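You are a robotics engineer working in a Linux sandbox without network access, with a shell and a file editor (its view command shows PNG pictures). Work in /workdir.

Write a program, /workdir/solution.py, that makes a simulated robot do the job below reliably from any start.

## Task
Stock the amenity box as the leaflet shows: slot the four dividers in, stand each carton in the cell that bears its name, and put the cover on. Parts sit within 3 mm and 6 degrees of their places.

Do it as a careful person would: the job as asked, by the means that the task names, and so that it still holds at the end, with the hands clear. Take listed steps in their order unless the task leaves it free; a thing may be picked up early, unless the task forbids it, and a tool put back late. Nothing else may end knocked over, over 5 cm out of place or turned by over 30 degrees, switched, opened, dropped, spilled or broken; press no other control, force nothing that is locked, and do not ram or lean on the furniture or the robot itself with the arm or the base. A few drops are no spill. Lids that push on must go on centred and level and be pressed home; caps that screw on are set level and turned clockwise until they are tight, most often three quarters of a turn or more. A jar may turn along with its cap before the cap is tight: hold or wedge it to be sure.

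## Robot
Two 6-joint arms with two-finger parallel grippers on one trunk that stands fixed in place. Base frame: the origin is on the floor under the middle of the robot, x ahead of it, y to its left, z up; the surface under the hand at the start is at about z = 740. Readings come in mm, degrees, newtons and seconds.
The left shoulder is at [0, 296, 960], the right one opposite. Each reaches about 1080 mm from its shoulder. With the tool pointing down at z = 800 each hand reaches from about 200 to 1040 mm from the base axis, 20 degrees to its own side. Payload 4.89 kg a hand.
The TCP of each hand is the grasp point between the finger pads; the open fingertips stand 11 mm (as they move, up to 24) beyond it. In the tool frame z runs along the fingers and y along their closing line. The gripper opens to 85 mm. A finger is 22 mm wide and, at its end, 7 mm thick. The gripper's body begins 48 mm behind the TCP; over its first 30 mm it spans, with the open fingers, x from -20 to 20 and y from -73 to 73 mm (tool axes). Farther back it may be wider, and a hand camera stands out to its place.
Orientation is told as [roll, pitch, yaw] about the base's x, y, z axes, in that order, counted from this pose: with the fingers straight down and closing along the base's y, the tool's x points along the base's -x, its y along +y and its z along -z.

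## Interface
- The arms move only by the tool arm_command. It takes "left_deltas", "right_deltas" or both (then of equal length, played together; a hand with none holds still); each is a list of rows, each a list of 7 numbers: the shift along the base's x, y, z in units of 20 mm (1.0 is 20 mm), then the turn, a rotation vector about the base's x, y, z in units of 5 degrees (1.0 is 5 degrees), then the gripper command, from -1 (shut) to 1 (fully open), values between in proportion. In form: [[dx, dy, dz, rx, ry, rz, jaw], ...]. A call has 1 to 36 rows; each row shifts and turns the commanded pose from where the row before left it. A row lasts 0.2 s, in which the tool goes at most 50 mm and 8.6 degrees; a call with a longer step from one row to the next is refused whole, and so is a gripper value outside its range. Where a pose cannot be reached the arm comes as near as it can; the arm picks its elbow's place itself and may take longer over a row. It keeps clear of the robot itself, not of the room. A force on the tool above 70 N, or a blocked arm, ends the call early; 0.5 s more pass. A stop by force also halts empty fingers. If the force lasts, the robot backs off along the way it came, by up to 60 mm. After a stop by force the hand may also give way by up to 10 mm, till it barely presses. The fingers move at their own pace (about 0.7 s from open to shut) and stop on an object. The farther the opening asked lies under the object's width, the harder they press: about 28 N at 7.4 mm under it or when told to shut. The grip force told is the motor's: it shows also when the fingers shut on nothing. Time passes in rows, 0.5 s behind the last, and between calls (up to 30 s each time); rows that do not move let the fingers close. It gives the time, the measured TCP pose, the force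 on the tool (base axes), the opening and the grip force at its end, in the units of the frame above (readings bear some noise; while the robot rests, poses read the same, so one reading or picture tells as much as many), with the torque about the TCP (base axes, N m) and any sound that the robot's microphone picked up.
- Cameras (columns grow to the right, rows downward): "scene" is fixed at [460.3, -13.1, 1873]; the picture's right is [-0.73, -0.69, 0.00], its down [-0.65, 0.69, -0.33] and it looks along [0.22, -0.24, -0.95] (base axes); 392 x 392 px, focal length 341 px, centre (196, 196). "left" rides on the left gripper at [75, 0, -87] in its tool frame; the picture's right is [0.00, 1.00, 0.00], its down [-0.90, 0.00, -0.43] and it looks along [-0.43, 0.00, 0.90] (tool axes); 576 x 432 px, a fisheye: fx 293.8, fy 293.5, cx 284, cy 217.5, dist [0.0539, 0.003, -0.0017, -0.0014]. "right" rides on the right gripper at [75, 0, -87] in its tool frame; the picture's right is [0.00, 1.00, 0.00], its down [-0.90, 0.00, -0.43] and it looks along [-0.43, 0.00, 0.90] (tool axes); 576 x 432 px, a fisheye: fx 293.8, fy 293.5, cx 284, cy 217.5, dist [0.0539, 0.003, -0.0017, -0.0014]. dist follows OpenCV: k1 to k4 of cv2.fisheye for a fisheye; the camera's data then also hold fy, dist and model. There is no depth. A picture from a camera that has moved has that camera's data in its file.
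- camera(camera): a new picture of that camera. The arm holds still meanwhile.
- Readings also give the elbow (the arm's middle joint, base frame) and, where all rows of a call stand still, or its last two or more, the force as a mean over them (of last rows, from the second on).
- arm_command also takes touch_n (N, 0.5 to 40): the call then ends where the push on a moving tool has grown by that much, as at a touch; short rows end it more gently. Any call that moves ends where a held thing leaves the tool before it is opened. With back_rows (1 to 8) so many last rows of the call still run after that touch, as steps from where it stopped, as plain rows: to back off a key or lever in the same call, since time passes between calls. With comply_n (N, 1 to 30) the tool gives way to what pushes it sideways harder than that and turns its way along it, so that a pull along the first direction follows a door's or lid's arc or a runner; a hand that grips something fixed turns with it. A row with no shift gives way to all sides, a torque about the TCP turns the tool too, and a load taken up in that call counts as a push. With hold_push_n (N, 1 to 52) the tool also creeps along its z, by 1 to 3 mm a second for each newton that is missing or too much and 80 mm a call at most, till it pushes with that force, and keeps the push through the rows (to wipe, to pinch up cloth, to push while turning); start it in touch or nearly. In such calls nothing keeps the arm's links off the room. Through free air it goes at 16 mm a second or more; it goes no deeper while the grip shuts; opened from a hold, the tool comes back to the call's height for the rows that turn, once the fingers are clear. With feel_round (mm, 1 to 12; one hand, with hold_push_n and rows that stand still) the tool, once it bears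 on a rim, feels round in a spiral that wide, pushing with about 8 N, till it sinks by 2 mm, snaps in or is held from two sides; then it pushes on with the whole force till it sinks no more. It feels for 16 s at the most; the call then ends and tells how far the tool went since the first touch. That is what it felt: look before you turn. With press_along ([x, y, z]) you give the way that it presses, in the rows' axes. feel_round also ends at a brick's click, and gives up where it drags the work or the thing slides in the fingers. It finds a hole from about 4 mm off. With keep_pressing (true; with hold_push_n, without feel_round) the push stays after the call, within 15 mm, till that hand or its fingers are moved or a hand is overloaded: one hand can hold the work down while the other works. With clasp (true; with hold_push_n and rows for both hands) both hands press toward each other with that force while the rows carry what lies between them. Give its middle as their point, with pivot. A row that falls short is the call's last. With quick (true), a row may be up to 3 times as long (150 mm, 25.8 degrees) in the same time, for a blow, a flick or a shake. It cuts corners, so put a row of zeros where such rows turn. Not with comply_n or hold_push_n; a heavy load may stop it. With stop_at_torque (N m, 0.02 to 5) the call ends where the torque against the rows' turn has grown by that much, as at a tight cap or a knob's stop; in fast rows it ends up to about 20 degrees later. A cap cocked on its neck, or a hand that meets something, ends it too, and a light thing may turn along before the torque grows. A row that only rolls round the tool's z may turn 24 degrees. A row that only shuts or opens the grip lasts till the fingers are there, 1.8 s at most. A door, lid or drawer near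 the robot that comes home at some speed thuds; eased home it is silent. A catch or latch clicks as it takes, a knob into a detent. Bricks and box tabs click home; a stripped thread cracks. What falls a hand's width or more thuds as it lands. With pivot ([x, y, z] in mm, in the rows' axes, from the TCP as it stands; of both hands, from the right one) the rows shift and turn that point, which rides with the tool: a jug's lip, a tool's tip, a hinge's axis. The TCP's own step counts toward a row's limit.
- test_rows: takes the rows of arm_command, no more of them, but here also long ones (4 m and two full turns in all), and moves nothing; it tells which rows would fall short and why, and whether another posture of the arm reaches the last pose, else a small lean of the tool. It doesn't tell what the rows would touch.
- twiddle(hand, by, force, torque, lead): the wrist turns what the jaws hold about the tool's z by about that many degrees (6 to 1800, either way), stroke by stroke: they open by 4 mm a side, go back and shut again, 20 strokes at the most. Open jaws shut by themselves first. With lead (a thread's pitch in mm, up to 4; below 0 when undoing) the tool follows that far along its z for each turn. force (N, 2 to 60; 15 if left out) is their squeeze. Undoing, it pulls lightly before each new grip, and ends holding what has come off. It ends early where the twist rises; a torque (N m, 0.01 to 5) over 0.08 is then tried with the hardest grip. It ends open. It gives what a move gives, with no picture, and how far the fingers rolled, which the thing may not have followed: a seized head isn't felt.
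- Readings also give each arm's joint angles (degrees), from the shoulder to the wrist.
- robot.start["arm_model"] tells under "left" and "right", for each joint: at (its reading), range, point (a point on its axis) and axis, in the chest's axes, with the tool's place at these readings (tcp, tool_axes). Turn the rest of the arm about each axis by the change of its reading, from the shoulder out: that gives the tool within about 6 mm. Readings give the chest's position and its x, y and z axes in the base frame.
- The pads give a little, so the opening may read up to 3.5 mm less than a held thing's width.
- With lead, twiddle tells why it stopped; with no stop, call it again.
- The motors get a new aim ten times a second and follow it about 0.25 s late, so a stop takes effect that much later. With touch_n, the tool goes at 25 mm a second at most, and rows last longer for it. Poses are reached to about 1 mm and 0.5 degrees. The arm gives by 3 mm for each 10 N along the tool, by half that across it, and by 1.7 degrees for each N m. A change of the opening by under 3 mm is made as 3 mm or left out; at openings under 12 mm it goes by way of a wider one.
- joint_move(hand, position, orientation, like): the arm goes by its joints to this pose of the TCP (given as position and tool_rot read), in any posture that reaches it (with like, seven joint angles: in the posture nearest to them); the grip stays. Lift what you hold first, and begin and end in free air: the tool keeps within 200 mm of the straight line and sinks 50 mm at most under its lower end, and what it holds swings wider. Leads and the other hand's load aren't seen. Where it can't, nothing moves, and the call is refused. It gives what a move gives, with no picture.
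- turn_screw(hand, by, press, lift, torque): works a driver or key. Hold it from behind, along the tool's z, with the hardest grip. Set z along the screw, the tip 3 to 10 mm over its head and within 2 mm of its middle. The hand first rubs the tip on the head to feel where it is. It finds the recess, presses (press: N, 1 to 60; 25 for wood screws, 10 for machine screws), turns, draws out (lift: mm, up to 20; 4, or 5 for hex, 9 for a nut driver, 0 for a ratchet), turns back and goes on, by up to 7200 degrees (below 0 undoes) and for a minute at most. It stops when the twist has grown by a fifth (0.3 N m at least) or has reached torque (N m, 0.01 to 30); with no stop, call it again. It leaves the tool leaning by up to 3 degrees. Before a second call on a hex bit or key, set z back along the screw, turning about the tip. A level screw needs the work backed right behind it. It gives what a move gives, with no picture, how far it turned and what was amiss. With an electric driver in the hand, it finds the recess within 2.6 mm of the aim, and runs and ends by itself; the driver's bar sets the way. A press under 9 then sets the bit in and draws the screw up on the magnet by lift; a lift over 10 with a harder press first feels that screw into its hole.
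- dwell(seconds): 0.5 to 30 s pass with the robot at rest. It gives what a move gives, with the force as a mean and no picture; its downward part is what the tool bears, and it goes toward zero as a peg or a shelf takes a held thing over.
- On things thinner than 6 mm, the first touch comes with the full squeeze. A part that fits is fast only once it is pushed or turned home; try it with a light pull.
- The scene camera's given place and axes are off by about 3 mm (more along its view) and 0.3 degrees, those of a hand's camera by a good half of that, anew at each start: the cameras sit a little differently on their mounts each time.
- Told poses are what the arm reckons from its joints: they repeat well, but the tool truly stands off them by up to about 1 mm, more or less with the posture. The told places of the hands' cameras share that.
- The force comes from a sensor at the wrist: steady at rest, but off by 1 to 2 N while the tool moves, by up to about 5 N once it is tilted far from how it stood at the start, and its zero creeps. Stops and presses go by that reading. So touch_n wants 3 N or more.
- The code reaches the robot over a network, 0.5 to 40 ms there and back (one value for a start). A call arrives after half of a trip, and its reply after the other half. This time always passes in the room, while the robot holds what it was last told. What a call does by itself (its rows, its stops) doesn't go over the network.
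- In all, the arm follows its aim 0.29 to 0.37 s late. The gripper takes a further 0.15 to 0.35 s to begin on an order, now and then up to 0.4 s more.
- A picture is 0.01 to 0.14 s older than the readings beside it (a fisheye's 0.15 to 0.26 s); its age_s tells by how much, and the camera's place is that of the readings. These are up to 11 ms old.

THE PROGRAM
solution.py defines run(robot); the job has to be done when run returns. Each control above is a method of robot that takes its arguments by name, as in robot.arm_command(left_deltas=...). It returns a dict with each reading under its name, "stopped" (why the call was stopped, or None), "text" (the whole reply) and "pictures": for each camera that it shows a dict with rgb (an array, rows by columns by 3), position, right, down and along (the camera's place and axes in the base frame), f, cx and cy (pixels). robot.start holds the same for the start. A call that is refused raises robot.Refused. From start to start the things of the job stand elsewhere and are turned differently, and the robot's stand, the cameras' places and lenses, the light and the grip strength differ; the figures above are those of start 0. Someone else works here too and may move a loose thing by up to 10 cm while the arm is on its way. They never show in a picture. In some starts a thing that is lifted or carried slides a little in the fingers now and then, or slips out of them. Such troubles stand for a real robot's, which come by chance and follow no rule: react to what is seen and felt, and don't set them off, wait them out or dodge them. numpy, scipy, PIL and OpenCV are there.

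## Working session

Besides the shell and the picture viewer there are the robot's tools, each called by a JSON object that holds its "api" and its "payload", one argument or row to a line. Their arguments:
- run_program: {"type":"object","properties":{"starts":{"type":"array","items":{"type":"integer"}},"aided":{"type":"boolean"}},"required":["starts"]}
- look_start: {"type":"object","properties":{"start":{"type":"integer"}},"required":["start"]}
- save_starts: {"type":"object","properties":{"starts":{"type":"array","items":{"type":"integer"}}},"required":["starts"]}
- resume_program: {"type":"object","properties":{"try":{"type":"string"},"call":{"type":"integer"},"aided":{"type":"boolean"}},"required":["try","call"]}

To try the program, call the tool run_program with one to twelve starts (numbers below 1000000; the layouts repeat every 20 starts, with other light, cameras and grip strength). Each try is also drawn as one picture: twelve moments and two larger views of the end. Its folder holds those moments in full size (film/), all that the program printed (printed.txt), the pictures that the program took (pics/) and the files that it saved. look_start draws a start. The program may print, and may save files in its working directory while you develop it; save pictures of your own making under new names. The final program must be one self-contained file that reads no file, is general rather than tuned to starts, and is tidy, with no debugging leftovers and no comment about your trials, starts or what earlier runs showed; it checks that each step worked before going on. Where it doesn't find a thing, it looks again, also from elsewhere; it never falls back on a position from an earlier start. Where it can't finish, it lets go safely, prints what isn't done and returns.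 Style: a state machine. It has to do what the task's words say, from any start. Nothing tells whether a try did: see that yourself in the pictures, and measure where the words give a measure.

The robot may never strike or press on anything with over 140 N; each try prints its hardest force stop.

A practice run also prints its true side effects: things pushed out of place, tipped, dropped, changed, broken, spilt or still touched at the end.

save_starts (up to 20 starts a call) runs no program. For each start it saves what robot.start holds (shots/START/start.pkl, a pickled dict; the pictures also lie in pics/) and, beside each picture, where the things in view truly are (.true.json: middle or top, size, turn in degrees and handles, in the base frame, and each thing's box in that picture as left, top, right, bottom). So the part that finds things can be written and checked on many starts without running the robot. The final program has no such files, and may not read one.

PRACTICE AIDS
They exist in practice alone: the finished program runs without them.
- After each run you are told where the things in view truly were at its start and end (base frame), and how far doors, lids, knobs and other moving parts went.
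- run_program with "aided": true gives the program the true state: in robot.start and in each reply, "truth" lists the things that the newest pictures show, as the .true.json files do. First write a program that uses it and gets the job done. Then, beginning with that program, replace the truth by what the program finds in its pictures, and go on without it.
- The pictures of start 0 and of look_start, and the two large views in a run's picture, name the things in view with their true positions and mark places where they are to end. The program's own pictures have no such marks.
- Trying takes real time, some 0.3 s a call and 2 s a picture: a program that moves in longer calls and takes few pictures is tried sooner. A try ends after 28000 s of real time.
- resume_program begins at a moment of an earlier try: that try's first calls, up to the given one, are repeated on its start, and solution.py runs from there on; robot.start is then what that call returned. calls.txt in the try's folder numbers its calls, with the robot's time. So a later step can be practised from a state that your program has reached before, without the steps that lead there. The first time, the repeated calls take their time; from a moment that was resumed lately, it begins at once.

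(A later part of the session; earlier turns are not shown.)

```bash
cd /workdir && cat src/d_arm.py src/e_plan.py
```

```text
# ---------------------------------------------------------------- the arms

class Arm:
    """One arm with its gripper and its camera."""

    def __init__(self, robot, side):
        self.robot, self.side = robot, side
        self.sign = 1.0 if side == "left" else -1.0
        self.shoulder = (np.array(robot.start["chest position"], float)
                         + robot.start["arm_model"][side]["point"][0])
        self.opening = FULL_OPENING
        self.mount = np.zeros(3)
        self.grey = None
        self._read(robot.start)
        self.aim = self.pose

    def _read(self, reply):
        self.pose = pose(*reply[f"{self.side}_position"], *reply[f"{self.side}_tool_rot"][::-1])
        self.force = np.array(reply[f"{self.side}_wrist_force"])
        self.torque = np.array(reply[f"{self.side}_ft_torque"])
        self.width = reply[f"{self.side}_width"]
        self.grip = reply[f"{self.side}_gripper_force"]

    def _play(self, steps, **options):
        """Send steps as rows; gives the reason for a stop, or None."""
        jaw = float(np.clip(2 * self.opening / FULL_OPENING - 1, -1, 1))
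        rows = [[*(step / ROW_UNITS).tolist(), jaw] for step in steps]
        for first in range(0, len(rows), MAX_ROWS):
            deltas = {f"{self.side}_deltas": rows[first:first + MAX_ROWS]}
            reply = self.robot.arm_command(**deltas, **options)
            self._read(reply)
            if reply["stopped"]:
                return reply["stopped"]
        return None

    def move(self, *goals, stride=30.0, rest=0, **options):
        """Go through the poses. Rows shift the commanded pose, so that one is kept track of."""
        path = [self.aim]
        for goal in goals:
            path += between(path[-1], goal, stride, turn=0.21 * stride)
        steps = [difference(after, before) for before, after in zip(path, path[1:])]
        stopped = self._play(steps + [np.zeros(6)] * rest, **options)
        self.aim = path[-1]
        if stopped:
            line = steps[-1][:3] / (np.linalg.norm(steps[-1][:3]) + 1e-9)
            self.aim = pose(*(line * (line @ difference(self.pose, self.aim)[:3]))) @ self.aim
        miss = difference(self.pose, self.aim)
        if np.linalg.norm(miss[:3]) > 2.5 or np.linalg.norm(miss[3:]) > 1.5:
            self.aim = self.pose
        else:
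            self.aim = pose(*(0.15 * miss[:3])) @ self.aim
        return stopped

    def rise(self, height, **options):
        return self.move(raised(self.aim, height), **options)

    def back_off(self, distance, **options):
        return self.move(backed(self.aim, distance), stride=8.0, **options)

    def feel(self, goal, force=5.0, stride=2.0):
        """Go slowly to the goal, or until the hand touches something."""
        return self.move(goal, stride=stride, touch_n=force)

    def set_opening(self, opening):
        self.opening = opening
        self._play([np.zeros(6)] * 4)

    def trim(self, goal, slack):
        """Step aside and back until the hand is at the goal, within a slack in x, y and yaw."""
        for attempt in range(6):
            if abs(yaw_of(goal) - yaw_of(self.pose)) < slack[2] * (1.0 + 0.1 * attempt):
                break
            self.move(goal @ pose(yaw=(0.8 + 0.13 * attempt) * (-1) ** attempt), goal)
        for attempt in range(6):
            miss = difference(self.pose, goal)[:3]
            shares = (miss @ levelled(goal, 0.0)[:3, :2]) / slack[:2]
            if np.linalg.norm(shares) < 1.0 + 0.1 * attempt:
                break
            self.aim = pose(*(0.2 * miss)) @ self.aim
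            self.move(slid(goal, 1.8 * np.cos(1.75 * attempt), 1.8 * np.sin(1.75 * attempt)), goal)

    def look(self):
        picture = self.robot.camera(camera=self.side)["pictures"][self.side]
        view = View(picture, self.pose, self.width, self.grey, self.mount)
        self.grey = view.grey
        return view

    def calibrate(self, views):
        """Find how the camera sits on its mount from where it shows the open fingertips."""
        fits = []
        for view in views:
            free, view.free = view.free, np.ones_like(view.free)
            fit = fit_edges([view], fingertips_shape(), view.hand, (4, 4, 4, 0.01, 0.01, 0.01),
                            reaches=(12, 8, 4, 2, 2))
            fits.append((fit.support, (inverse(view.hand) @ fit.pose)[:3, 3]))
            view.free = free
        support, offset = max(fits, key=lambda entry: entry[0])
        if support > 0.8:
            self.mount = self.mount - offset
            for view in views:
                view.eye = transform(view.hand, CAMERA_PLACE + self.mount)

    def overreach(self, hand):
        """By how much the arm is too short for a pose (below zero where it reaches)."""
        wrist = transform(hand, (0, 0, WRIST_HEIGHT)) - self.shoulder
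        radius = max(np.hypot(*wrist[:2]), WRIST_ASIDE + 1.0)
        heading = np.arctan2(wrist[1], wrist[0]) + self.sign * np.arcsin(WRIST_ASIDE / radius)
        across = np.array([-np.sin(heading), np.cos(heading), 0.0])
        ahead = np.cross(across, hand[:3, 2])
        end = wrist - WRIST_AHEAD * ahead / np.linalg.norm(ahead)
        return float(np.linalg.norm(end - (end @ across) * across)) - ARM_LENGTH

    def parking(self):
        return pose(420.0, self.sign * 500.0, TABLE_Z + 280.0)


# ---------------------------------------------------------------- things and plans

class Place:
    """A pose (None while unknown) that follows what carries it."""

    def __init__(self, carrier=None, local=None):
        self.carrier, self.local = carrier, local

    @property
    def known(self):
        return self.local is not None and getattr(self.carrier, "known", True)

    @property
    def pose(self):
        return self.local if self.carrier is None else self.carrier.pose @ self.local

    def put(self, where, carrier=None):
        self.carrier = carrier
        self.local = where if carrier is None else inverse(carrier.pose) @ where

    def offset(self, where):
        """How far a part at a pose is from here: along, across, up, in yaw and in tilt."""
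        local = inverse(self.pose) @ where
        return np.abs([*local[:3, 3], wrap(yaw_of(local), 180.0), tilt_of(local)])


class Thing(Place):
    """A thing on the table."""

    def __init__(self, name, shape):
        super().__init__()
        self.name, self.shape = name, shape


class Part(Thing):
    """A thing that goes into the box, and the way it is handled."""

    offsets = (0.0,)        # places to grip from its top, along the hand's x from its middle
    side_offsets = ()       # places to grip it where it lies on its side
    pitches = (0.0, 8.0, -8.0, 16.0, -16.0, 24.0, -24.0, 32.0, -32.0)
    leans = (0.0,)          # rolls of the hand against it, for more reach
    bites = (10.0, 6.0)     # how far the fingertips reach below its top
    margins = (7.0, 2.5)    # gap at each finger on the way down
    pinch = FULL_OPENING    # how far under its width the fingers are sent
    hover = RIM + 20.0      # height of its underside over the table while it is carried
    drop = 2.5              # it is let go once it is this near to its seat
    lead = 0.0              # shift along the hand's x that shows it and the box best
    play = None             # how far it may be off in the hand, along and about x, y, z
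    slack = None            # how closely the hand is lined up over the seat: x, y, yaw
    tolerance = (2.6, 3.0)  # how far from its seat it may be seen, along and across

    def __init__(self, name, shape, seat):
        super().__init__(name, shape)
        self.seat = seat            # where it belongs
        self.target = seat          # where it is put
        self.show = seat.local      # over where in the box it is measured
        self.home = Place()         # where it stood at first
        self.watch = None           # the arm that checked it, and from where
        self.seated = self.doubted = False
        self.tries = self.placings = 0

    def spare_place(self):
        """Where it can be set down: its home, which is the table below it until one is noted."""
        if not self.home.known:
            self.home.put(levelled(self.pose, TABLE_Z))
        return self.home

    @property
    def on_end(self):
        """Whether it stands on its end: then it is taken aslant and set upright at its home."""
        return abs(self.pose[2, 0]) > 0.7

    def in_place(self):
        """Whether it is at its seat; each time it has been set right, a little more will do."""
        offset = self.seat.offset(self.pose)
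        share = np.linalg.norm(offset[:2] / self.tolerance)
        return (share < np.interp(self.placings, (1, 4), (0.8, 1.0))
                and (offset[2:] < (2.5, 4.0, 4.0)).all())


class Divider(Part):
    hover = RIM + 30.0
    play = (6.0, 0.7, 1.0, 0.1, 0.2, 0.5)
    tolerance = (52.0, 3.5)

    def __init__(self, name, size, seat, home):
        super().__init__(name, divider_shape(size), seat)
        self.home, self.carrier, self.local = home, home.carrier, home.local
        self.show = seat.local.copy()
        self.slack = (0.6, 0.3, 34.0 / size[0])
        middles = np.subtract(WALL_OUTER, WALL + RIM_CHAMFER) / 2
        if size == LONG_DIVIDER:
            self.offsets, self.side_offsets = (-70.0,), (0.0, 25.0, -25.0, 115.0, -115.0)
            self.lead, self.tilt = -22.0, 3.5
            self.show[1, 3] = 0.0
            self.walls = [pose(0.0, side * middles[1], RIM) for side in (-1, 1)]
        else:
            self.side_offsets = (-42.0, 42.0)
            self.lead, self.tilt = -33.0, 6.0
            self.show[0, 3] *= 0.65
            self.walls = [pose(side * middles[0], 0.0, RIM, 90.0) for side in (-1, 1)]


class Carton(Part):
    leans = (0.0, 6.0, -6.0, 12.0, -12.0, 18.0, -18.0)
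    pinch = 4.0
    drop = 6.0
    play = (6.0, 1.0, 2.0, 0.3, 3.0, 1.0)
    slack = (0.5, 0.6, 1.0)

    def __init__(self, box, name, colour, column, row):
        size = SHORT_CARTON if column else LONG_CARTON
        seat = Place(box, pose(column * END_COLUMN, row * ROW_PITCH, FLOOR))
        super().__init__(f"{name} carton", carton_shape(size, colour), seat)
        self.target = Place(box, pose(y=row * FINGER_ROOM) @ seat.local)
        step = 8.0 if column else 20.0
        self.offsets = (0.0, step, -step, 2 * step, -2 * step)
        self.side_offsets = (-19.0, 19.0) if column else (-25.0, 25.0, -45.0, 45.0)


class Cover(Part):
    pitches = (0.0,)
    bites = (16.0,)
    margins = (10.0,)
    hover = RIM + 24.0
    lead = 35.0
    play = (4.0, 0.5, 3.0, 0.2, 2.0, 3.0)
    slack = (0.6, 0.3, 0.1)

    def __init__(self, box):
        super().__init__("cover", cover_shape(), Place(box, pose(z=FLOOR, yaw=90.0)))


Way = collections.namedtuple("Way", "arm offset pitch lean bite margin flip turn")


class Grasp:
    """A way to take a part, by its top (face 0) or by one of its sides (face -90 or 90).

    At a thin part the fingertips are set level. The pads keep a part at the lean it is taken with.
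    """

    def __init__(self, part, face, way):
        self.part, self.face, self.way = part, face, way
        held = part.shape.blocks[-1]
        _, width, thickness = np.ptp(held, axis=0)[[0, 2, 1] if face else [0, 1, 2]]
        depth = min(way.bite, thickness - 1.0) - 7.0 * abs(np.sin(np.radians(way.pitch)))
        tips = (pose(*held.mean(0), roll=face) @ pose(yaw=way.flip)
                @ pose(way.offset, 0.0, thickness / 2 - depth, pitch=way.pitch))
        self.thin = thickness < way.bite
        self.lean = -angles_of(part.pose @ tips)[2] if self.thin else way.lean
        self.width = np.abs(pose(roll=self.lean)[1, 1:3]) @ (width, depth)
        self.opening = self.width + 2 * way.margin
        self.squeeze = max(0.0, self.width - part.pinch)
        self.loose = max(12.0, self.width + 3.2)
        self.hand = tips @ pose(roll=self.lean) @ pose(z=tip_reach(self.width))

    def taking(self):
        """The hand's pose for gripping the part where it is now."""
        return self.part.pose @ self.hand

    def holds(self):
        arm = self.way.arm
        return arm.grip > 3.0 and arm.width > max(2.0, self.squeeze + 1.0)

    def shut(self):
        """Shut the fingers; tells whether they have the part, and opens them if not."""
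        arm = self.way.arm
        arm.set_opening(self.squeeze)
        if self.holds() and abs(arm.width - self.width) < 3.5:
            self.part.carrier, self.part.local = arm, inverse(self.hand)
            return True
        arm.set_opening(self.opening)
        return False


def part_balls(shape, held=np.eye(4), sag=0.0):
    """Points (as balls) along the level edges of a part, which may sag where it is held."""
    low, high = shape.blocks[0]
    xs, ys = (np.linspace(low[k], high[k], int((high[k] - low[k]) / 15) + 2) for k in (0, 1))
    outline = lattice(xs, ys[[0, -1]]) + lattice(xs[[0, -1]], ys)
    points = transform(held, [(x, y, z) for x, y in outline for z in (low[2], high[2])])
    points[:, 2] -= sag * np.abs(points[:, 0])
    return np.c_[points, np.zeros(len(points))]


def clearance(balls, hands, obstacles):
    """The least gap between balls that ride on the hand, at these poses, and the obstacles."""
    centres = np.concatenate([transform(hand, balls[:, :3]) for hand in hands])
    radii = np.tile(balls[:, 3], len(hands))
    least = (centres[:, 2] - radii).min() - TABLE_Z
    for shape, where in obstacles:
        local = transform(inverse(where), centres)
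        for low, high in shape.blocks:
            outside = np.maximum(low - local, local - high)
            gaps = np.linalg.norm(np.maximum(outside, 0), axis=1) + np.minimum(outside.max(1), 0)
            least = min(least, (gaps - radii).min())
    return float(least)


def ways_to_take(arms, part, faces):
    """All ways to take a part, with their effort, the easiest first."""
    ways, pitches = [], END_PITCHES if part.on_end else part.pitches
    for face in faces:
        offsets = part.side_offsets if face else part.offsets
        for way in itertools.starmap(Way, itertools.product(
                arms, offsets, pitches, part.leans, part.bites, part.margins,
                (0.0, 180.0), (0.0,) if face else (0.0, 180.0))):
            effort = (0.3 * abs(face) + 12.0 * arms.index(way.arm) + abs(way.pitch)
                      + 1.5 * abs(way.lean) + 0.25 * (abs(way.offset) - abs(offsets[0]))
                      + 2.0 * (part.bites[0] - way.bite + part.margins[0] - way.margin))
            ways.append((effort, face, way))
    return sorted(ways, key=lambda entry: entry[0])


def plan_grasp(arms, part, obstacles, faces=(0.0, 90.0, -90.0)):
    """The best grasp that is clear and in reach both where the part is and at its seat."""
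    faces = [face for face in faces if tilt_of(part.pose @ pose(roll=face)) < MAX_TILT]
    faces, goal = ([0.0], part.spare_place()) if part.on_end else (faces, part.target)
    best, least = None, np.inf
    for cost, face, way in ways_to_take(arms, part, faces):
        if cost >= least:
            break
        grasp = Grasp(part, face, way)
        taking = grasp.taking()
        hands = [taking] if face else [taking, goal.pose @ pose(yaw=way.turn) @ grasp.hand]
        yaws = np.array([yaw_of(hand) for hand in hands])
        cost += 0.03 * np.abs(yaws).sum() + 0.01 * np.ptp(yaws) + 0.2 * tilt_of(taking)
        if (cost >= least or np.abs(yaws).max() > MAX_YAW or tilt_of(taking) > MAX_TILT
                or max(way.arm.overreach(raised(hand, 45.0)) for hand in hands) > 0):
            continue
        path = [backed(taking, distance) for distance in (3.0 * grasp.thin, 15.0, 40.0)]
        gap = clearance(gripper_balls(grasp.opening), path, obstacles)
        cost += 5.0 * max(0.0, (2.5 if grasp.thin else 4.0) - gap)
        if gap > 0.0 and cost < least and (
                face or clearance(gripper_balls(grasp.width), hands[1:], obstacles) > 0.3):
            best, least = grasp, cost
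    return best


def plan_nudge(arms, part, obstacles):
    """An arm, its pose on a part and a shift that brings the part to where it can be taken."""
    start, outline = part.pose, part_balls(part.shape)
    face = min((0.0, 90.0, -90.0), key=lambda face: tilt_of(start @ pose(roll=face)))
    touching = min(0.0, clearance(outline, [start], obstacles))
    trial = copy.copy(part)
    for along, across in NUDGES:
        trial.put(slid(start, along, across))
        shift = trial.pose @ inverse(start)
        path = between(start, trial.pose, 5.0, 5.0)
        if (across and not face) or clearance(outline, path, obstacles) < touching - 1.5:
            continue
        for arm, pitch, flip in itertools.product(arms, (0.0, 16.0, -16.0), (0.0, 180.0)):
            hand = Grasp(part, face, Way(arm, 0.0, pitch, 0.0, 0.0, 0.0, flip, 0.0)).taking()
            ends = [hand, shift @ hand]
            if (abs(yaw_of(hand)) < MAX_YAW and max(map(arm.overreach, ends)) < -10.0
                    and clearance(gripper_balls(0.0), ends, obstacles) > 1.0):
                if plan_grasp(arms, trial, obstacles) is not None:
                    return arm, hand, shift
                break
    return None


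def plan_route(start, goal, balls, obstacles):
    """Poses that lead to the goal: straight if that is clear, else over or round the obstacles."""
    ends = [clearance(balls, [end], obstacles) for end in (start, goal)]
    best, widest = None, -np.inf
    for rise, detour in ROUTES:
        route = [goal]
        if rise is not None:
            z = max(start[2, 3], goal[2, 3]) + rise
            route = [at_height(start, z), at_height(goal, z), goal]
            if detour:
                legs = between(route[0], route[1], 5.0, 2.0)
                route.insert(1, pose(x=-detour) @ legs[len(legs) // 2])
        level = [start, goal] if rise is None else route[:-1]
        path = [step for leg in zip(level, level[1:]) for step in between(*leg, 12.0, 4.0)]
        gap = clearance(balls, [level[0], *path], obstacles)
        if gap >= (min(12.0, *ends) - 0.5 if rise is None else 10.0):
            return route
        if gap > widest:
            best, widest = route, gap
    return best
```

```bash
cd /workdir && sed -n 1,330p src/f_job.py
```

```text
# ---------------------------------------------------------------- the job

WORK_AREA = ((280.0, 1120.0), (-720.0, 720.0))
LEAFLET_AREA = ((600.0, 1100.0), (-400.0, 400.0))
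RESTING = (3.0, 3.0, 0.7, 0.15, 0.15, 3.0)
SHIFTS = ((0, 0), (0, 9), (0, -9), (9, 0), (-9, 0))
SEARCH_LOOKS = ((0.0, 0.0), (-60.0, 90.0), (-60.0, -90.0), (80.0, 0.0))
SLOT_AIMS = (0.0, 0.0, 0.9, -0.9)
MAX_TRIES = 10
MAX_REFUSALS = 3

# two rounds of looks at the whole table, and the share of its edges a thing must show in each
ROUNDS = (
    ({"left": (pose(450, 250, 1080), pose(680, 200, 1100, pitch=-15)),
      "right": (pose(450, -350, 1080), pose(700, -350, 1090, pitch=-15))}, 0.7),
    ({"left": (pose(560, 420, 1040), pose(560, 40, 1060)),
      "right": (pose(560, -140, 1060), pose(420, -560, 1020), pose(720, -540, 1030, pitch=-15))},
     0.5))


class Scene:
    """The things of the job, and the ways to find them in pictures."""

    def __init__(self):
        self.leaflet = Thing("leaflet", leaflet_shape())
        self.box = Thing("box", box_shape())
        self.stand = Thing("stand", stand_shape())
        names = ("first long", "second long", "first short", "second short")
        seats = (pose(0.0, GROOVE_Y, FLOOR), pose(0.0, -GROOVE_Y, FLOOR),
                 pose(-GROOVE_X, 0.0, FLOOR, 90.0), pose(GROOVE_X, 0.0, FLOOR, 90.0))
        self.dividers = [Divider(f"{name} divider", size, Place(self.box, seat),
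                                 Place(self.stand, pose(0.0, y, STAND_SEAT)))
                         for name, seat, (y, size) in zip(names, seats, STAND_SLOTS)]
        self.cartons = [Carton(self.box, *cell) for cell in CELLS]
        self.cover = Cover(self.box)
        self.parts = [*self.dividers, *self.cartons, self.cover]

    def others(self, *left_out):
        """Shapes and poses of the known things; a seated divider counts as part of the box."""
        loose = [divider for divider in self.dividers if not divider.seated]
        things = [self.leaflet, self.box, self.stand, *loose, *self.cartons, self.cover]
        return [(thing.shape, thing.pose) for thing in things
                if thing.known and thing not in left_out]

    def sketch_of(self, thing):
        if thing in self.parts:
            return thing.shape.sketch
        sketch, parts = ((box_sketch, self.cartons) if thing is self.box
                         else (stand_sketch, self.dividers))
        return sketch([number for number, part in enumerate(parts) if part.carrier is thing])

    def within_box(self, points, margin):
        """Whether any of the points lies over the box's base, widened by a margin."""
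        return self.box.known and (np.abs(transform(inverse(self.box.pose), points))[:, :2]
                                   < np.divide(BASE_SIZE[:2], 2) + margin).all(1).any()

    def over_box(self, part, margin=1.0):
        return part.known and self.within_box(
            transform(part.pose, part_balls(part.shape)[:, :3]), margin)

    def grounded(self, where):
        """A part's pose on the table or, within the box, on its floor."""
        return at_height(where, TABLE_Z + FLOOR * self.within_box([where[:3, 3]], -WALL))

    def stocked(self):
        return all(carton.seated for carton in self.cartons)

    def doubt_cartons(self):
        """The cartons in the box may have been hit: they are to be checked again."""
        for carton in self.cartons:
            if carton.seated:
                carton.seated, carton.doubted = False, True

    def judge(self, part):
        """Note whether a part is in its place; a divider there becomes part of the box's look."""
        ready = part is not self.cover or self.stocked()
        part.seated, part.doubted = ready and part.in_place(), False
        if part.seated:
            part.put(part.pose, self.box)
        self.box.shape = box_shape([(divider.shape.size, divider.seat.local)
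                                    for divider in self.dividers if divider.seated])

    def fit(self, thing, views, guess, shifts=((0.0, 0.0),)):
        """Fit a resting thing near a guess; what it carries goes along and hides its edges."""
        before = thing.local, thing.carrier
        thing.put(guess)
        fit = fit_nearby(views, thing.shape, guess, RESTING, self.others(thing), shifts)
        thing.local, thing.carrier = before
        turn = difference(fit.pose, guess)[5]
        fit.pose = pose(*fit.pose[:2, 3], 0.0, turn) @ pose(*-guess[:2, 3]) @ guess
        return fit

    def confirm(self, thing, views, least=0.6):
        """Find a thing about where it is thought to be; if it has not moved, part of it will do."""
        fit = self.fit(thing, views, thing.pose)
        if thing in self.dividers:
            found = fit.sound(least)
        elif not (found := fit.sound(0.85) and distance_of(fit.pose, thing.pose) < 2.0):
            fit = self.fit(thing, views, thing.pose, SHIFTS)
            found = fit.sound(least, 1.2)
        if found:
            thing.put(fit.pose, thing.carrier)
        return found

    def locate(self, thing, view):
        """Find a thing where it was or, if it is the box or the stand, nearby."""
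        if self.confirm(thing, [view]):
            return True
        return thing not in self.parts and self.discover(
            thing, [view], around(thing.pose, 130.0), 0.6)

    def discover(self, thing, views, area, least):
        """Search an area for a thing that stands on the table, away from the other things."""
        if thing in self.dividers:
            return False
        plan = Plan(views, self.others(thing, *self.dividers, *self.cartons))
        twins = [other for other in self.cartons if other is not thing and other.known
                 and (other.shape.size == thing.shape.size).all()]
        taken = [twin.pose @ pose(x=x) for twin in twins
                 for x in np.linspace(-0.5, 0.5, 7) * twin.shape.size[0]]
        barred = [(spot[:2, 3], 20.0) for spot in taken]
        yaws = np.arange(0.0, 180.0 if thing in self.parts else 360.0, 5.0)
        best, merit = None, 0.0
        for _ in range(10):
            score, where = plan.seek(self.sketch_of(thing), area, yaws, barred)
            if score < 0.4 or merit > 0.85 + 0.3 * score:
                break
            barred.append((where[:2, 3], 45.0))
            where = self.grounded(where) if thing in self.parts else where
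            where = self.fit(thing, views, where, SHIFTS).pose
            if any(distance_of(where, spot) < 18.0 for spot in taken):
                continue
            for fit in (self.fit(thing, [view], where) for view in views):
                if fit.sound(least, 1.2) and fit.support + 0.3 * score > merit:
                    best, merit = where, fit.support + 0.3 * score
        if best is not None:
            thing.put(best)
        return best is not None

    def find_fallen(self, part, views, area):
        """Search an area for a part in any posture, also in its seat and where it came from."""
        shape, outline, others = part.shape, part_balls(part.shape), self.others(part)
        plan = Plan(views, [(other, at) for other, at in others if other.colour == shape.colour])
        places = [place for place in (part.seat, part.home) if place.known]

        def rated(guess):
            fit = fit_fallen(views, shape, guess, others)
            slotted = any((place.offset(fit.pose) < (40, 2.5, 25, 3, 20)).all() for place in places)
            if fit.sound(0.6) and (slotted or clearance(outline, [fit.pose], others) > -3.0):
                novelty = plan.novelty(shape, fit.pose)
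                return fit.merit * fit.support ** 2 * novelty * (novelty > 0.3), fit.pose
            return 0.0, guess

        guesses = [*(place.pose for place in places), *fallen_guesses(plan, shape, area)]
        merit, best = max(map(rated, guesses), key=lambda entry: entry[0])
        if merit < 20.0:
            return False
        guesses = [best @ pose(x=shift) for shift in (0.0, -12.0, 12.0, -24.0, 24.0)]
        merit, best = max([(merit, best), *map(rated, guesses)], key=lambda entry: entry[0])
        part.put(right_way_up(views, shape, best))
        for place in places:
            if (place.offset(part.pose) < (40.0, 6.0, 2.5, 4.0, 4.0)).all():
                part.put(levelled(part.pose, place.pose[2, 3]), place.carrier)
        return True

    def find(self, thing, views, area, least):
        """Search an area for a thing; a part that is not plainly upright may have fallen over."""
        if thing not in self.parts:
            return self.discover(thing, views, area, least)
        self.confirm(self.box, views)
        found = self.discover(thing, views, area, least)
        if not (found and self.fit(thing, views, thing.pose).sound(0.7)):
            found = self.find_fallen(thing, views, area) or found
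        if found:
            self.judge(thing)
        return found

    def measure_held(self, grasp, view):
        """Fit the held part in a picture; it may have slid or swung between the pads."""
        part = grasp.part
        play = np.maximum(part.play, (0.0, 0.0, 0.0, abs(grasp.lean) / 4, 0.0, 0.0))
        grip = pose(*transform(grasp.hand, (0.0, 0.0, 5.0 - tip_reach(grasp.width))))
        pads = view.hand @ inverse(grasp.hand) @ grip

        def rated(shift):
            guess = pads @ shift @ inverse(grip)
            fit = fit_edges([view], part.shape, guess, play, reaches=(6, 4, 2, 2))
            slide, swing = np.abs(step_of(inverse(pads) @ fit.pose @ grip))[[0, 4]]
            doubt = np.interp(slide, (1.5, 5.0, 25.0), (0.0, 9.0, 12.0)) + 1.5 * swing
            return fit.balance - doubt, fit

        shifts = [pose(x=slide) for slide in np.arange(-21.0, 21.1, 3.0)]
        shifts += [pose(pitch=swing * play[4]) for swing in (-2.0, 2.0)]
        _, fit = max(map(rated, shifts), key=lambda entry: entry[0])
        if fit.sound(0.55):
            part.local = inverse(view.hand) @ fit.pose
        return fit.sound(0.55)


class State(enum.Enum):
    SURVEY = enum.auto()
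    CHOOSE = enum.auto()
    SEARCH = enum.auto()
    APPROACH = enum.auto()
    NUDGE = enum.auto()
    GRASP = enum.auto()
    HAND_OVER = enum.auto()
    CARRY = enum.auto()
    REGRIP = enum.auto()
    SLOT = enum.auto()
    INSERT = enum.auto()
    RELEASE = enum.auto()
    CHECK = enum.auto()
    SET_DOWN = enum.auto()
    DROPPED = enum.auto()
    FINISH = enum.auto()
    DONE = enum.auto()


class Job:
    """The state machine: each state has a method that does its step and names the next state."""

    def __init__(self, robot):
        self.robot, self.scene = robot, Scene()
        self.left, self.right = Arm(robot, "left"), Arm(robot, "right")
        self.arm = self.left        # the arm whose turn it is
        self.part = None            # the part that is being put in
        self.grasp = None           # the way it is taken
        self.back = None            # where it can be set down
        self.wanted = None          # the thing to search for
        self.askew = False          # whether a divider has to be gripped anew
        self.misses = 0             # failed attempts with the present grasp
        self.inspected = False      # whether the full box has been looked over

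    def run(self):
        state, refusals = State.SURVEY, 0
        while state is not State.DONE:
            try:
                state = getattr(self, f"on_{state.name.lower()}")()
            except self.robot.Refused as refusal:
                print(f"The robot refused a call: {refusal}")
                refusals += 1
                state = self.after_refusal(refusals)
        missing = [part.name for part in self.scene.parts if not part.seated]
        print("Not done: " + ", ".join(missing) if missing else "The box is stocked and covered.")

    def after_refusal(self, count):
        for arm in (self.left, self.right):
            arm.aim = arm.pose
        if count > MAX_REFUSALS + 2:
            return State.DONE
        if self.part is not None and self.part.carrier is self.arm:
            return State.SET_DOWN
        return State.FINISH if count > MAX_REFUSALS else State.CHOOSE

    # ------------------------------------------------------------ moving and looking

    def other(self, arm):
        return self.right if arm is self.left else self.left

    def arms_for(self, where):
        return [self.left, self.right] if where[1, 3] > 60.0 else [self.right, self.left]

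    def obstacles(self, arm, *left_out):
        other = self.other(arm)
        return [*self.scene.others(*left_out), (gripper_shape(other.width), other.pose)]

    def travel(self, arm, goal, rest=3):
        """Go to a pose clear of everything, with what the hand holds."""
        balls = gripper_balls(max(arm.width, arm.opening))
        load = [part for part in self.scene.parts if part.carrier is arm]
        for part in load:
            balls = np.r_[balls, part_balls(part.shape, part.local, sag=0.1)]
        if arm.move(*plan_route(arm.aim, goal, balls, self.obstacles(arm, *load)), rest=rest):
            arm.rise(15.0, stride=8.0, rest=rest)

    def take_turn(self, arm):
        """Clear the way for one arm."""
        other = self.other(arm)
        if distance_of(other.parking(), other.pose) > 20.0:
            self.travel(other, other.parking(), rest=0)
        self.arm = arm

    def hand_at(self, seat):
        """The hand's pose that brings the held part to a pose in the box."""
        return self.scene.box.pose @ seat @ pose(yaw=self.grasp.way.turn) @ inverse(self.part.local)

    def overview(self, outlooks):
        """Pictures of the whole table, from both hands."""
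        views = []
        for arm in (self.left, self.right):
            self.take_turn(arm)
            arm.opening = FULL_OPENING
            own = []
            for spot in outlooks[arm.side]:
                self.travel(arm, spot)
                own.append(arm.look())
            arm.calibrate(own)
            views += own
        return views

    def look_down_on(self, where):
        """A picture of a spot from well above it, or from as near to there as is clear."""
        arm = self.arm
        arm.opening = FULL_OPENING
        spot = pose(max(where[0, 3] - 10.0, 340.0), where[1, 3], TABLE_Z + 200.0)
        for _ in range(20):
            gap = clearance(gripper_balls(FULL_OPENING), [spot], self.obstacles(arm))
            if arm.overreach(spot) < 0.0 and gap > 20.0:
                break
            spot = pose(x=-15.0) @ spot
        self.travel(arm, spot)
        return arm.look()

    # ------------------------------------------------------------ states

    def on_survey(self):
        """Find the leaflet, the box, the stand with its dividers, the cover and the cartons."""
        scene, views = self.scene, []
        for outlooks, least in ROUNDS:
            views += self.overview(outlooks)
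            score, where = Plan(views).seek(scene.leaflet.shape.sketch, LEAFLET_AREA,
                                            np.arange(-40.0, 41.0, 4.0))
            if score > 0.4:
                scene.leaflet.put(where)
            if all([thing.known or scene.discover(thing, views, WORK_AREA, least)
                    for thing in (scene.box, scene.stand, scene.cover, *scene.cartons)]):
                break
        return State.CHOOSE
```

```bash
cd /workdir && sed -n 330,600p src/f_job.py; cat build.sh
```

```text
    def on_choose(self):
        """Go on in the leaflet's order, once no part lies astray on the box."""
        scene = self.scene
        if scene.stocked() and not self.inspected:
            self.inspected = True
            scene.doubt_cartons()
        if self.part is None or self.part.seated or not scene.over_box(self.part):
            self.part = next((part for part in scene.parts if not part.seated), None)
        if self.part is None or self.part.tries >= MAX_TRIES:
            return State.FINISH
        if self.part.doubted:
            return State.CHECK
        self.part.tries += 1
        self.wanted = next((thing for thing in (scene.box, self.part.carrier or self.part)
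                            if not thing.known), None)
        return State.APPROACH if self.wanted is None else State.SEARCH

    def on_search(self):
        """Look for a missing thing from around its last place, then all over the table."""
        scene, thing = self.scene, self.wanted
        if thing.known:
            last = thing.pose
            self.take_turn(self.arms_for(last)[0])
            views = [self.look_down_on(pose(*offset) @ last) for offset in SEARCH_LOOKS]
            if scene.find(thing, views, around(last, 150.0), 0.75):
                return State.CHOOSE
        views = []
        for outlooks, least in ROUNDS:
            views += self.overview(outlooks)
            if scene.find(thing, views, WORK_AREA, least):
                return State.CHOOSE
        return State.FINISH

    def on_approach(self):
        """Come down over the part in two stages, looking at each, as it may have been moved."""
        scene, part = self.scene, self.part
        self.wanted = scene.stand if part.carrier is scene.stand else part
        for gap in (35.0, 8.0):
            before = part.pose
            grasp = self.grasp = plan_grasp(self.arms_for(before), part, scene.others(part))
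            if grasp is None:
                return State.NUDGE
            self.take_turn(grasp.way.arm)
            self.arm.opening = grasp.opening
            self.travel(self.arm, backed(grasp.taking(), grasp.way.bite + gap))
            if not scene.locate(self.wanted, self.arm.look()):
                return State.SEARCH
            if distance_of(part.pose, before) > 12.0:
                return State.CHOOSE
        return State.GRASP

    def on_nudge(self):
        """Draw a part that leaves the fingers no room into the open, with the fingertips on it."""
        part = self.part
        stroke = plan_nudge(self.arms_for(part.pose), part, self.scene.others(part))
        if stroke is not None:
            arm, hand, shift = stroke
            self.take_turn(arm)
            arm.opening = 0.0
            self.travel(arm, raised(hand, 20.0))
            if arm.feel(raised(hand, -4.0), force=3.0):
                arm.move(shift @ arm.aim, stride=3.0)
                part.put(shift @ part.pose)
            arm.rise(30.0, stride=8.0)
        self.wanted = part if stroke else self.wanted
        return State.SEARCH

    def on_grasp(self):
        """Take the part and lift it; beside a thin one, the fingertips feel for the ground."""
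        scene, arm, part, grasp = self.scene, self.arm, self.part, self.grasp
        goal, found = grasp.taking(), Place(part.carrier, part.local)
        if part is not scene.cover and scene.over_box(part):
            scene.doubt_cartons()
        arm.move(backed(goal, grasp.way.bite + 8.0))
        touched = arm.feel(backed(goal, -5.0 if grasp.thin else 0.0), force=6.0)
        if grasp.thin:
            arm.back_off(1.6 if touched else 0.0)
            grasp.hand = grasp.hand @ pose(z=min(0.0, arm.pose[2, 3] - goal[2, 3]))
        if arm.pose[2, 3] > goal[2, 3] + 3.5 or not grasp.shut():
            arm.back_off(30.0)
            self.wanted = part
            return State.SEARCH
        home = part.spare_place()
        self.back = found if grasp.face else home
        self.wanted, self.askew, self.misses = None, found.carrier is not scene.stand, 0
        arm.rise(max(30.0, TABLE_Z + part.hover - found.pose[2, 3]), stride=8.0)
        if not grasp.holds():
            return State.DROPPED
        if part.on_end or (part is scene.cover and not scene.stocked()):
            return State.SET_DOWN
        return State.HAND_OVER if grasp.face else State.CARRY

    def on_hand_over(self):
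        """Pass a part that is held by its side to the other hand, which takes it by its top."""
        scene, part, giver, taker = self.scene, self.part, self.arm, self.other(self.arm)
        giver.move(giver.aim, rest=2)
        scene.measure_held(self.grasp, giver.look())
        side = np.sign(part.local[1, 2])
        yaw = 0.0 if side * giver.sign < 0 else -165.0 * giver.sign
        spot = pose(scene.box.pose[0, 3] - 170.0, scene.box.pose[1, 3], TABLE_Z + 140.0, yaw)
        half = self.grasp.lean / 2
        self.travel(giver, spot @ pose(roll=45.0 * side - half) @ pose(pitch=self.grasp.way.pitch)
                    @ pose(roll=2 * half))
        if not self.grasp.holds():
            return State.DROPPED
        grasp = plan_grasp([taker], part, self.obstacles(taker, part), faces=(0.0,))
        if grasp is None:
            return State.SET_DOWN
        goal, taker.opening = grasp.taking(), grasp.opening
        self.travel(taker, goal @ pose(z=50.0))
        taker.move(goal @ pose(z=20.0), stride=8.0)
        if not taker.feel(goal) and grasp.shut():
            giver.set_opening(self.grasp.opening)
            self.arm, self.grasp, self.back = taker, grasp, part.home
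        free = self.other(self.arm)
        free.move(free.aim @ pose(z=60.0), stride=8.0)
        self.take_turn(self.arm)
        return State.CARRY if self.arm is taker else State.SET_DOWN

    def on_carry(self):
        """Bring the part over its seat, and measure it and the box in one picture."""
        scene, arm, part = self.scene, self.arm, self.part
        for _ in range(3):
            before = scene.box.pose
            self.travel(arm, slid(self.hand_at(at_height(part.show, part.hover)), part.lead))
            if not self.grasp.holds():
                return State.DROPPED
            view = arm.look()
            measured = scene.measure_held(self.grasp, view)
            if not scene.locate(scene.box, view):
                self.wanted = scene.box
                return State.SET_DOWN
            if distance_of(scene.box.pose, before) < 8.0:
                break
        if part not in scene.dividers:
            return State.INSERT if measured else State.SET_DOWN
        self.misses += not measured and not self.askew
        return State.SLOT if measured and not self.askew else State.REGRIP

    def on_regrip(self):
        """Stand a divider on a wall of the box and grip it anew, so it lies level in the hand."""
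        arm, part, grasp = self.arm, self.part, self.grasp
        if self.misses >= len(SLOT_AIMS):
            return State.SET_DOWN
        part.local = inverse(grasp.hand) @ pose(x=(grasp.hand @ part.local)[0, 3])
        goal = min((self.hand_at(wall) for wall in part.walls), key=arm.overreach)
        arm.move(raised(goal, 35.0))
        arm.move(raised(goal, 1.0), stride=3.0)
        if arm.feel(raised(goal, -4.0), force=4.0) and grasp.holds():
            arm.set_opening(grasp.width + 5.0)
            arm.move(at_height(arm.aim, goal[2, 3]))
            arm.set_opening(grasp.squeeze)
        arm.rise(part.hover - RIM, stride=8.0)
        self.askew = False
        return State.CARRY if grasp.holds() else State.DROPPED

    def on_slot(self):
        """Lead a divider in: one end first, pushed home in its groove, then the other end."""
        arm, part = self.arm, self.part
        aim = part.seat.local @ pose(y=SLOT_AIMS[self.misses])
        goal, seat = self.hand_at(aim), self.scene.box.pose @ aim
        length = part.shape.size[0]
        end = seat @ pose(yaw=0.0 if seat[:3, 0] @ goal[:3, 0] > 0 else 180.0) @ pose(x=-length / 2)

        def tipped(depth, tilt, shift, swing=0.0):
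            return end @ pose(shift, 0.0, RIM - FLOOR - depth, swing, -tilt) @ inverse(end) @ goal

        above = tipped(RIM + 6.0 - part.hover, part.tilt, 1.5)
        arm.move(above)
        arm.trim(above, part.slack)
        blocked = arm.feel(at_height(arm.aim, tipped(6.0, part.tilt, 1.5)[2, 3]), force=12.0)
        if not blocked:
            free = arm.torque
            arm.move(tipped(6.0, part.tilt, -0.7), stride=2.0)
            for number, aside in enumerate((0.0, 2.5, -2.5, 5.0, -5.0)):
                shift, swing = -1.5 - 0.4 * number, np.degrees(aside / length)
                arm.move(tipped(6.0, 0.0, shift, swing), stride=2.0, rest=2)
                blocked = np.linalg.norm(arm.torque - free) > 0.3
                if not blocked:
                    arm.move(tipped(9.0, 0.0, shift + 1.0, swing), stride=2.0)
                    arm.feel(at_height(arm.aim, goal[2, 3] - 7.0), force=16.0, stride=1.5)
                    break
        if not self.grasp.holds():
            return State.DROPPED
        if arm.pose[2, 3] < goal[2, 3] + part.drop:
            return State.RELEASE
        arm.move(at_height(arm.aim, above[2, 3] + 10.0), stride=6.0)
        self.misses += 1
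        return State.REGRIP if self.grasp.holds() else State.DROPPED

    def on_insert(self):
        """Lower a carton into its cell, or the cover onto the box, until it stands."""
        arm, part = self.arm, self.part
        goal = self.hand_at(part.target.local)
        above = raised(goal, part.hover - FLOOR - 4.0)
        arm.move(above)
        arm.trim(above, part.slack)
        arm.feel(at_height(arm.aim, goal[2, 3] - 6.0), force=5.0, stride=1.5)
        if not self.grasp.holds():
            return State.DROPPED
        if arm.pose[2, 3] < goal[2, 3] + part.drop:
            return State.RELEASE
        arm.move(at_height(arm.aim, above[2, 3] + 4.0), stride=6.0)
        self.scene.doubt_cartons()
        self.misses += 1
        return State.CARRY if self.misses < 2 else State.SET_DOWN

    def on_release(self):
        box, arm, part = self.scene.box, self.arm, self.part
        arm.set_opening(self.grasp.loose)
        part.put(part.target.pose, box)
        part.placings += 1
        arm.rise(40.0, stride=6.0, rest=3)
        part.watch = arm, Place(box, inverse(box.pose) @ arm.aim)
        return State.CHECK

    def on_check(self):
        """See whether the part stands in its place; if it is off, it is taken again."""
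        scene, part = self.scene, self.part
        self.wanted = part
        if part.watch is None:
            return State.SEARCH
        arm, spot = part.watch
        if part.doubted:
            self.take_turn(arm)
            arm.opening = FULL_OPENING
            self.travel(arm, spot.pose)
        view = arm.look()
        if part is not scene.cover:
            scene.confirm(scene.box, [view])
        if not scene.confirm(part, [view], least=0.45):
            return State.SEARCH
        scene.judge(part)
        return State.CHOOSE

    def on_set_down(self):
        """Put the held part back where it came from, and let go."""
        arm, part, back = self.arm, self.part, self.back
        hand = min((back.pose @ pose(yaw=turn) @ inverse(part.local) for turn in (0.0, 180.0)),
                   key=lambda hand: abs(yaw_of(hand)) + 2.0 * tilt_of(hand))
        self.travel(arm, raised(hand, part.hover), rest=0)
        if self.grasp.holds():
            arm.feel(at_height(arm.aim, hand[2, 3] - 6.0))
        if not self.grasp.holds():
            return State.DROPPED
        arm.set_opening(self.grasp.opening)
        part.put(part.pose, back.carrier)
        arm.back_off(40.0)
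        self.part = None
        return State.CHOOSE if self.wanted is None else State.SEARCH

    def on_dropped(self):
        """The part has left the fingers, and has to be found again."""
        scene, part = self.scene, self.part
        part.put(levelled(part.pose, TABLE_Z))
        if scene.over_box(part, margin=25.0):
            scene.doubt_cartons()
        self.arm.rise(40.0, stride=8.0)
        self.wanted = part
        return State.SEARCH

    def on_finish(self):
        for arm in (self.arm, self.other(self.arm)):
            self.travel(arm, arm.parking(), rest=0)
        return State.DONE


def run(robot):
    Job(robot).run()
cat src/[a-m]_*.py > core.py
if [ "$1" = final ]; then cp core.py solution.py; elif [ "$1" = dev ]; then cat core.py src/z_dev.py $2 > solution.py; fi
```

```bash
cd /workdir && cat t18.py; cat dbg.py; ls runs | tail -30; cat sm.sh; cat src/z_dev.py
```

```text
# offline survey on all logged runs
from dbg import *
import sys,time
from multiprocessing import Pool
def one(d):
    R=Run(d);V=[R.view(i) for i in range(4)];T=sum([R.truth.get(i,[]) for i in range(4)],[])
    if not T: return ''
    t0=time.time();Z=S.Scene()
    sc,L=S.Plan(V).seek(Z.leaflet.shape.sketch,S.LEAFLET_AREA,np.arange(-40.,41,4));Z.leaflet.put(L)
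    out=[]
    for t in (Z.box,Z.stand,Z.cover,*Z.cartons):
        ok=Z.discover(t,V,S.WORK_AREA,0.7)
        key={'box':'amenity box','stand':'divider stand','cover':'cover'}.get(t.name,t.name)
        c=[x for x in T if key in x['name'] or (t.name=='stand' and 'stand' in x['name'])]
        if not ok: out.append(f'{t.name}:none');continue
        e=min([np.hypot(*(t.pose[:2,3]-x['centre'][:2])) for x in c]+[999])
        if e>4: out.append(f'{t.name}:{e:.0f}')
    return f'{d[5:]} {time.time()-t0:.0f}s '+' '.join(out)
if __name__=='__main__':
    ds=sorted(sum([glob.glob('runs/'+a+'*') for a in sys.argv[1:]],[]))
    for r in Pool(2).imap(one,ds):
        if r: print(r,flush=True)
import numpy as np, cv2, json, core as S
from cam import load
def handof(c):
    H=np.eye(4);H[:3,:3]=S.Rotation.from_matrix(np.array([c['right'],c['down'],c['along']]).T@S.CAMERA_AXES).as_matrix()
    H[:3,3]=c['position']-H[:3,:3]@S.CAMERA_PLACE;return H
def mkview(f,w=85.2,grey=None):
    c=load(f)
    if 'dist' in c: c['dist']=np.array(c['dist'])
    v=S.View(c,handof(c),w,grey,np.zeros(3)); v.rgb=c['rgb']; return v
def draw(view,shape,P,others=(),sc=2,im=None,reach=2):
    if im is None: im=cv2.resize(view.rgb[:,:,::-1],None,fx=sc,fy=sc,interpolation=cv2.INTER_CUBIC)
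    pts,px,n,col=S.edges_in_view(view,shape,P,others)
    if len(pts)<1: return im
    miss,w=S.match_edges(view,px,n,col,reach)
    for p,m,ww in zip(px,miss,w):
        c=(0,255,0) if abs(m)<1 and ww>0.2 else ((0,0,255) if ww>0.2 else (255,0,255))
        q=(p+0.5)*sc-0.5
        cv2.circle(im,(int(round(q[0]*16)),int(round(q[1]*16))),12,c,-1,cv2.LINE_AA,4)
    return im
def show(P): 
    from scipy.spatial.transform import Rotation as R
    return np.round(np.r_[P[:3,3],R.from_matrix(P[:3,:3]).as_euler('xyz',degrees=True)],2).tolist()
import pickle,glob,os
class Run:
    def __init__(s,d):
        d=sorted(glob.glob('runs/'+d+'*'))[-1] if not os.path.isdir(d) else d
        s.d=d;s.log=pickle.load(open(d+'/log.pkl','rb'))
        s.files=[f for f in sorted(glob.glob(d+'/pics/*.png'),key=lambda f:int(os.path.basename(f).split('_')[0])) if not os.path.basename(f).startswith('000')]
        s.looks={e[1]:e for e in s.log if e[0]=='look'}
        s.truth={e[1]:e[2] for e in s.log if e[0]=='truth'}
    def view(s,n):
        e=s.looks[n];c=load(s.files[n]);c['dist']=np.array(c['dist'])
        m=[x for x in s.looks.values() if x[2]==e[2]][-1][5]
        v=S.View(c,e[6] if len(e)>6 else handof(c),e[3],e[4],m);v.rgb=c['rgb'];v.n=n;return v
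    def fit(s,k):
        _,vs,size,col,guess,lee,oth,reaches,P,sup=s.log[k]
        size=tuple(float(x) for x in size)
        sh=(S.box_shape() if size[0]>333 else S.cover_shape() if size[0]==137 else S.stand_shape() if size[0]==90 else S.divider_shape(size) if size[1]==5 else S.carton_shape(size,col.split()[0]))
        O=[]
        for b,p,*c in oth:
            o=S.Shape((0,0,0),c[0] if c else ('x' if abs(np.ptp(b[0][:,2])-34)<.1 else 'wood'));o.blocks=list(b);O.append((o,p))
        return [s.view(n) for n in vs],sh,guess,lee,O,reaches,P
    def drawfit(s,k,sc=1.5,refit=False):
        V,sh,g,lee,O,re,P=s.fit(k)
        if refit: P=S.fit_edges(V,sh,g,lee,O,re).pose
        im=draw(V[0],sh,P,O,sc);cv2.putText(im,f'{s.d[5:]} fit{k} v{V[0].n}',(5,15),0,.5,(0,255,255),1);return im
def sheet(ims,cols,out='v/m.png'):
    ims=list(ims)
    while len(ims)%cols: ims.append(np.zeros_like(ims[0]))
    cv2.imwrite(out,np.vstack([np.hstack(ims[i:i+cols]) for i in range(0,len(ims),cols)]))
024_start22
024_start24
024_start30
024_start32
024_start33
024_start38
025_start30
026_start41
026_start42
026_start43
026_start44
026_start45
026_start46
026_start47
026_start48
026_start49
026_start50
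026_start51
026_start52
027_start43
028_start43
029_start52
030_start43
030_start47
030_start49
030_start50
031_start43
031_start49
032_start43
032_start49
# usage: sm.sh runprefix : compact per-start summary of unusual events
for d in runs/$1*; do echo "$(basename $d) t$(tail -1 $d/calls.txt | cut -d' ' -f2): $(grep '^==' $d/log.txt | grep -v -E 'choose .* -> APPROACH|approach .* -> GRASP|grasp .* -> CARRY|carry .* -> (SLOT|INSERT)|-> RELEASE|-> CHECK|check .* -> CHOOSE|survey|on_finish|choose  -> FINISH|regrip .* -> CARRY' | sed -e 's/== on_//; s/ carton//; s/ divider//; s/ -> />/; s/first /1/; s/second /2/' | uniq -c | awk '{c=$1; $1=""; printf "%s%s;", $0, (c>1?" x" c:"")}') $(grep -v -E '^(==|  )' $d/log.txt | grep -v 'is stocked' | cut -c1-40)"; done


# ================================================================ development logging
import pickle as _pk
_LOG = []
_print = print
_TXT = open("log.txt", "w") if __name__ != "offline" else None
def print(*a):
    _print(*a, file=_TXT, flush=True)
    if not str(a[0]).startswith(("  ", "==")): _print(*a)
_f = lambda P: " ".join("%.1f" % v for v in (*P[:3, 3], *angles_of(P)))
_NPIC = [0]
def _wrap_state(name):
    fn = getattr(Job, name)
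    def w(self):
        p = self.part
        if name == "on_search": _LOG.append(("scene", _NPIC[0], self.wanted.name, [(t.pose if t.known else None, getattr(t.carrier, "name", None), getattr(t, "seated", False), t.home.pose if hasattr(t, "home") and t.home.known else None) for t in (self.scene.leaflet, self.scene.box, self.scene.stand, *self.scene.parts)], self.scene.parts.index(self.wanted) if self.wanted in self.scene.parts else None))
        nxt = fn(self)
        p = self.part or p
        print(f"== {name} {p.name if p else ''} -> {nxt.name}")
        if name == "on_survey":
            S = self.scene
            for t in (S.leaflet, S.box, S.stand, *S.cartons, S.cover):
                print("   ", t.name, _f(t.pose) if t.local is not None else None)
        return nxt
    setattr(Job, name, w)
for _n in [n for n in dir(Job) if n.startswith("on_")]:
    _wrap_state(_n)
_play0 = Arm._play
def _play(self, steps, **o):
    s = _play0(self, steps, **o)
    print(f"  {self.side[0]} n{len(steps)} {o or ''} -> {_f(self.pose)} F{self.force.tolist()} T{self._T} w{self.width} g{self.grip} t{self._t}", ("STOP" + ("" if "as much as was asked" in s else " " + s)) if s else "")
    return s
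Arm._play = _play
_read0 = Arm._read
def _read(self, r):
    _read0(self, r); self._t = r["t"]; self._T = r[f"{self.side}_ft_torque"]
Arm._read = _read
_look0 = Arm.look
def _look(self):
    v = _look0(self); v.n = _NPIC[0]; _NPIC[0] += 1
    _LOG.append(("look", v.n, self.side, self.width, v.grey, self.mount.copy(), v.hand))
    print(f"  look {v.n}")
    return v
Arm.look = _look
_fit0 = fit_edges
def fit_edges(views, shape, guess, leeway, others=(), reaches=(8, 5, 3, 2, 2)):
    r = _fit0(views, shape, guess, leeway, others, reaches)
    if _QUIET[0]: return r
    _LOG.append(("fit", [v.n for v in views], tuple(shape.size), shape.colours[0], guess, leeway, [(np.array(s.blocks), p, s.colour) for s, p in others], reaches, r.pose, r.support))
    if reaches[0] != 6: print(f"  fit#{len(_LOG)-1} v{[v.n for v in views]} {shape.size[0]:.0f} {shape.colours[0]} sup {r.support:.2f} n{r.count} at {_f(r.pose)} d {np.round(step_of(inverse(guess) @ r.pose), 1).tolist()} sx {r.spread[0]:.2f}")
    return r
_mh0 = Scene.measure_held
def _mh(self, grasp, view):
    ok = _mh0(self, grasp, view)
    part = grasp.part
    P = view.hand @ part.local
    print(f"  held {ok} at {_f(P @ pose(z=part.shape.size[2] / 2))} d {np.round(step_of(grasp.hand @ part.local), 1).tolist()}")
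    return ok
Scene.measure_held = _mh
_j0 = Scene.judge
def _j(self, part):
    _j0(self, part)
    print(f"  judge {part.name} {part.seated} {np.round(part.seat.offset(part.pose), 1).tolist()} at {_f(part.pose @ pose(z=part.shape.size[2] / 2))}")
Scene.judge = _j
_pg0 = plan_grasp
def plan_grasp(*a, **k):
    g = _pg0(*a, **k)
    print("  plan", g and (g.face, g.way.arm.side, *g.way[1:]))
    return g
_QUIET = [0]
def _quiet(name):
    fn = getattr(Scene, name)
    def w(self, thing, *a, **k):
        _QUIET[0] += 1
        try: r = fn(self, thing, *a, **k)
        finally: _QUIET[0] -= 1
        print(f"  {name} {thing.name} v{[v.n for v in a[0]]} {r}", _f(thing.pose) if r else "")
        return r
    setattr(Scene, name, w)
_quiet("discover"); _quiet("find_fallen")
_init0 = Job.__init__
_JOB = []
def _init(self, robot):
    _init0(self, robot); _JOB.append(self)
Job.__init__ = _init
class _Spy:
    def __init__(s, r): s._r = r
    def __getattr__(s, k): return getattr(s._r, k)
    def camera(s, **k):
        o = s._r.camera(**k)
        tr = o.get("truth")
        if tr:
            if isinstance(tr, dict): tr = tr.get("things", tr)
            _LOG.append(("truth", _NPIC[0], tr))
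            p = _JOB[0].part if _JOB else None
            if p is not None:
                key = " ".join(p.name.split()[-2:])
                print("  truth", [(t["centre"], t["yaw"], t["tilt"]) for t in tr if key in t["name"] or t["name"] == "amenity box"])
        return o
_run0 = run
def run(robot):
    try:
        _run0(_Spy(robot))
    finally:
        _pk.dump(_LOG, open("log.pkl", "wb"))
```

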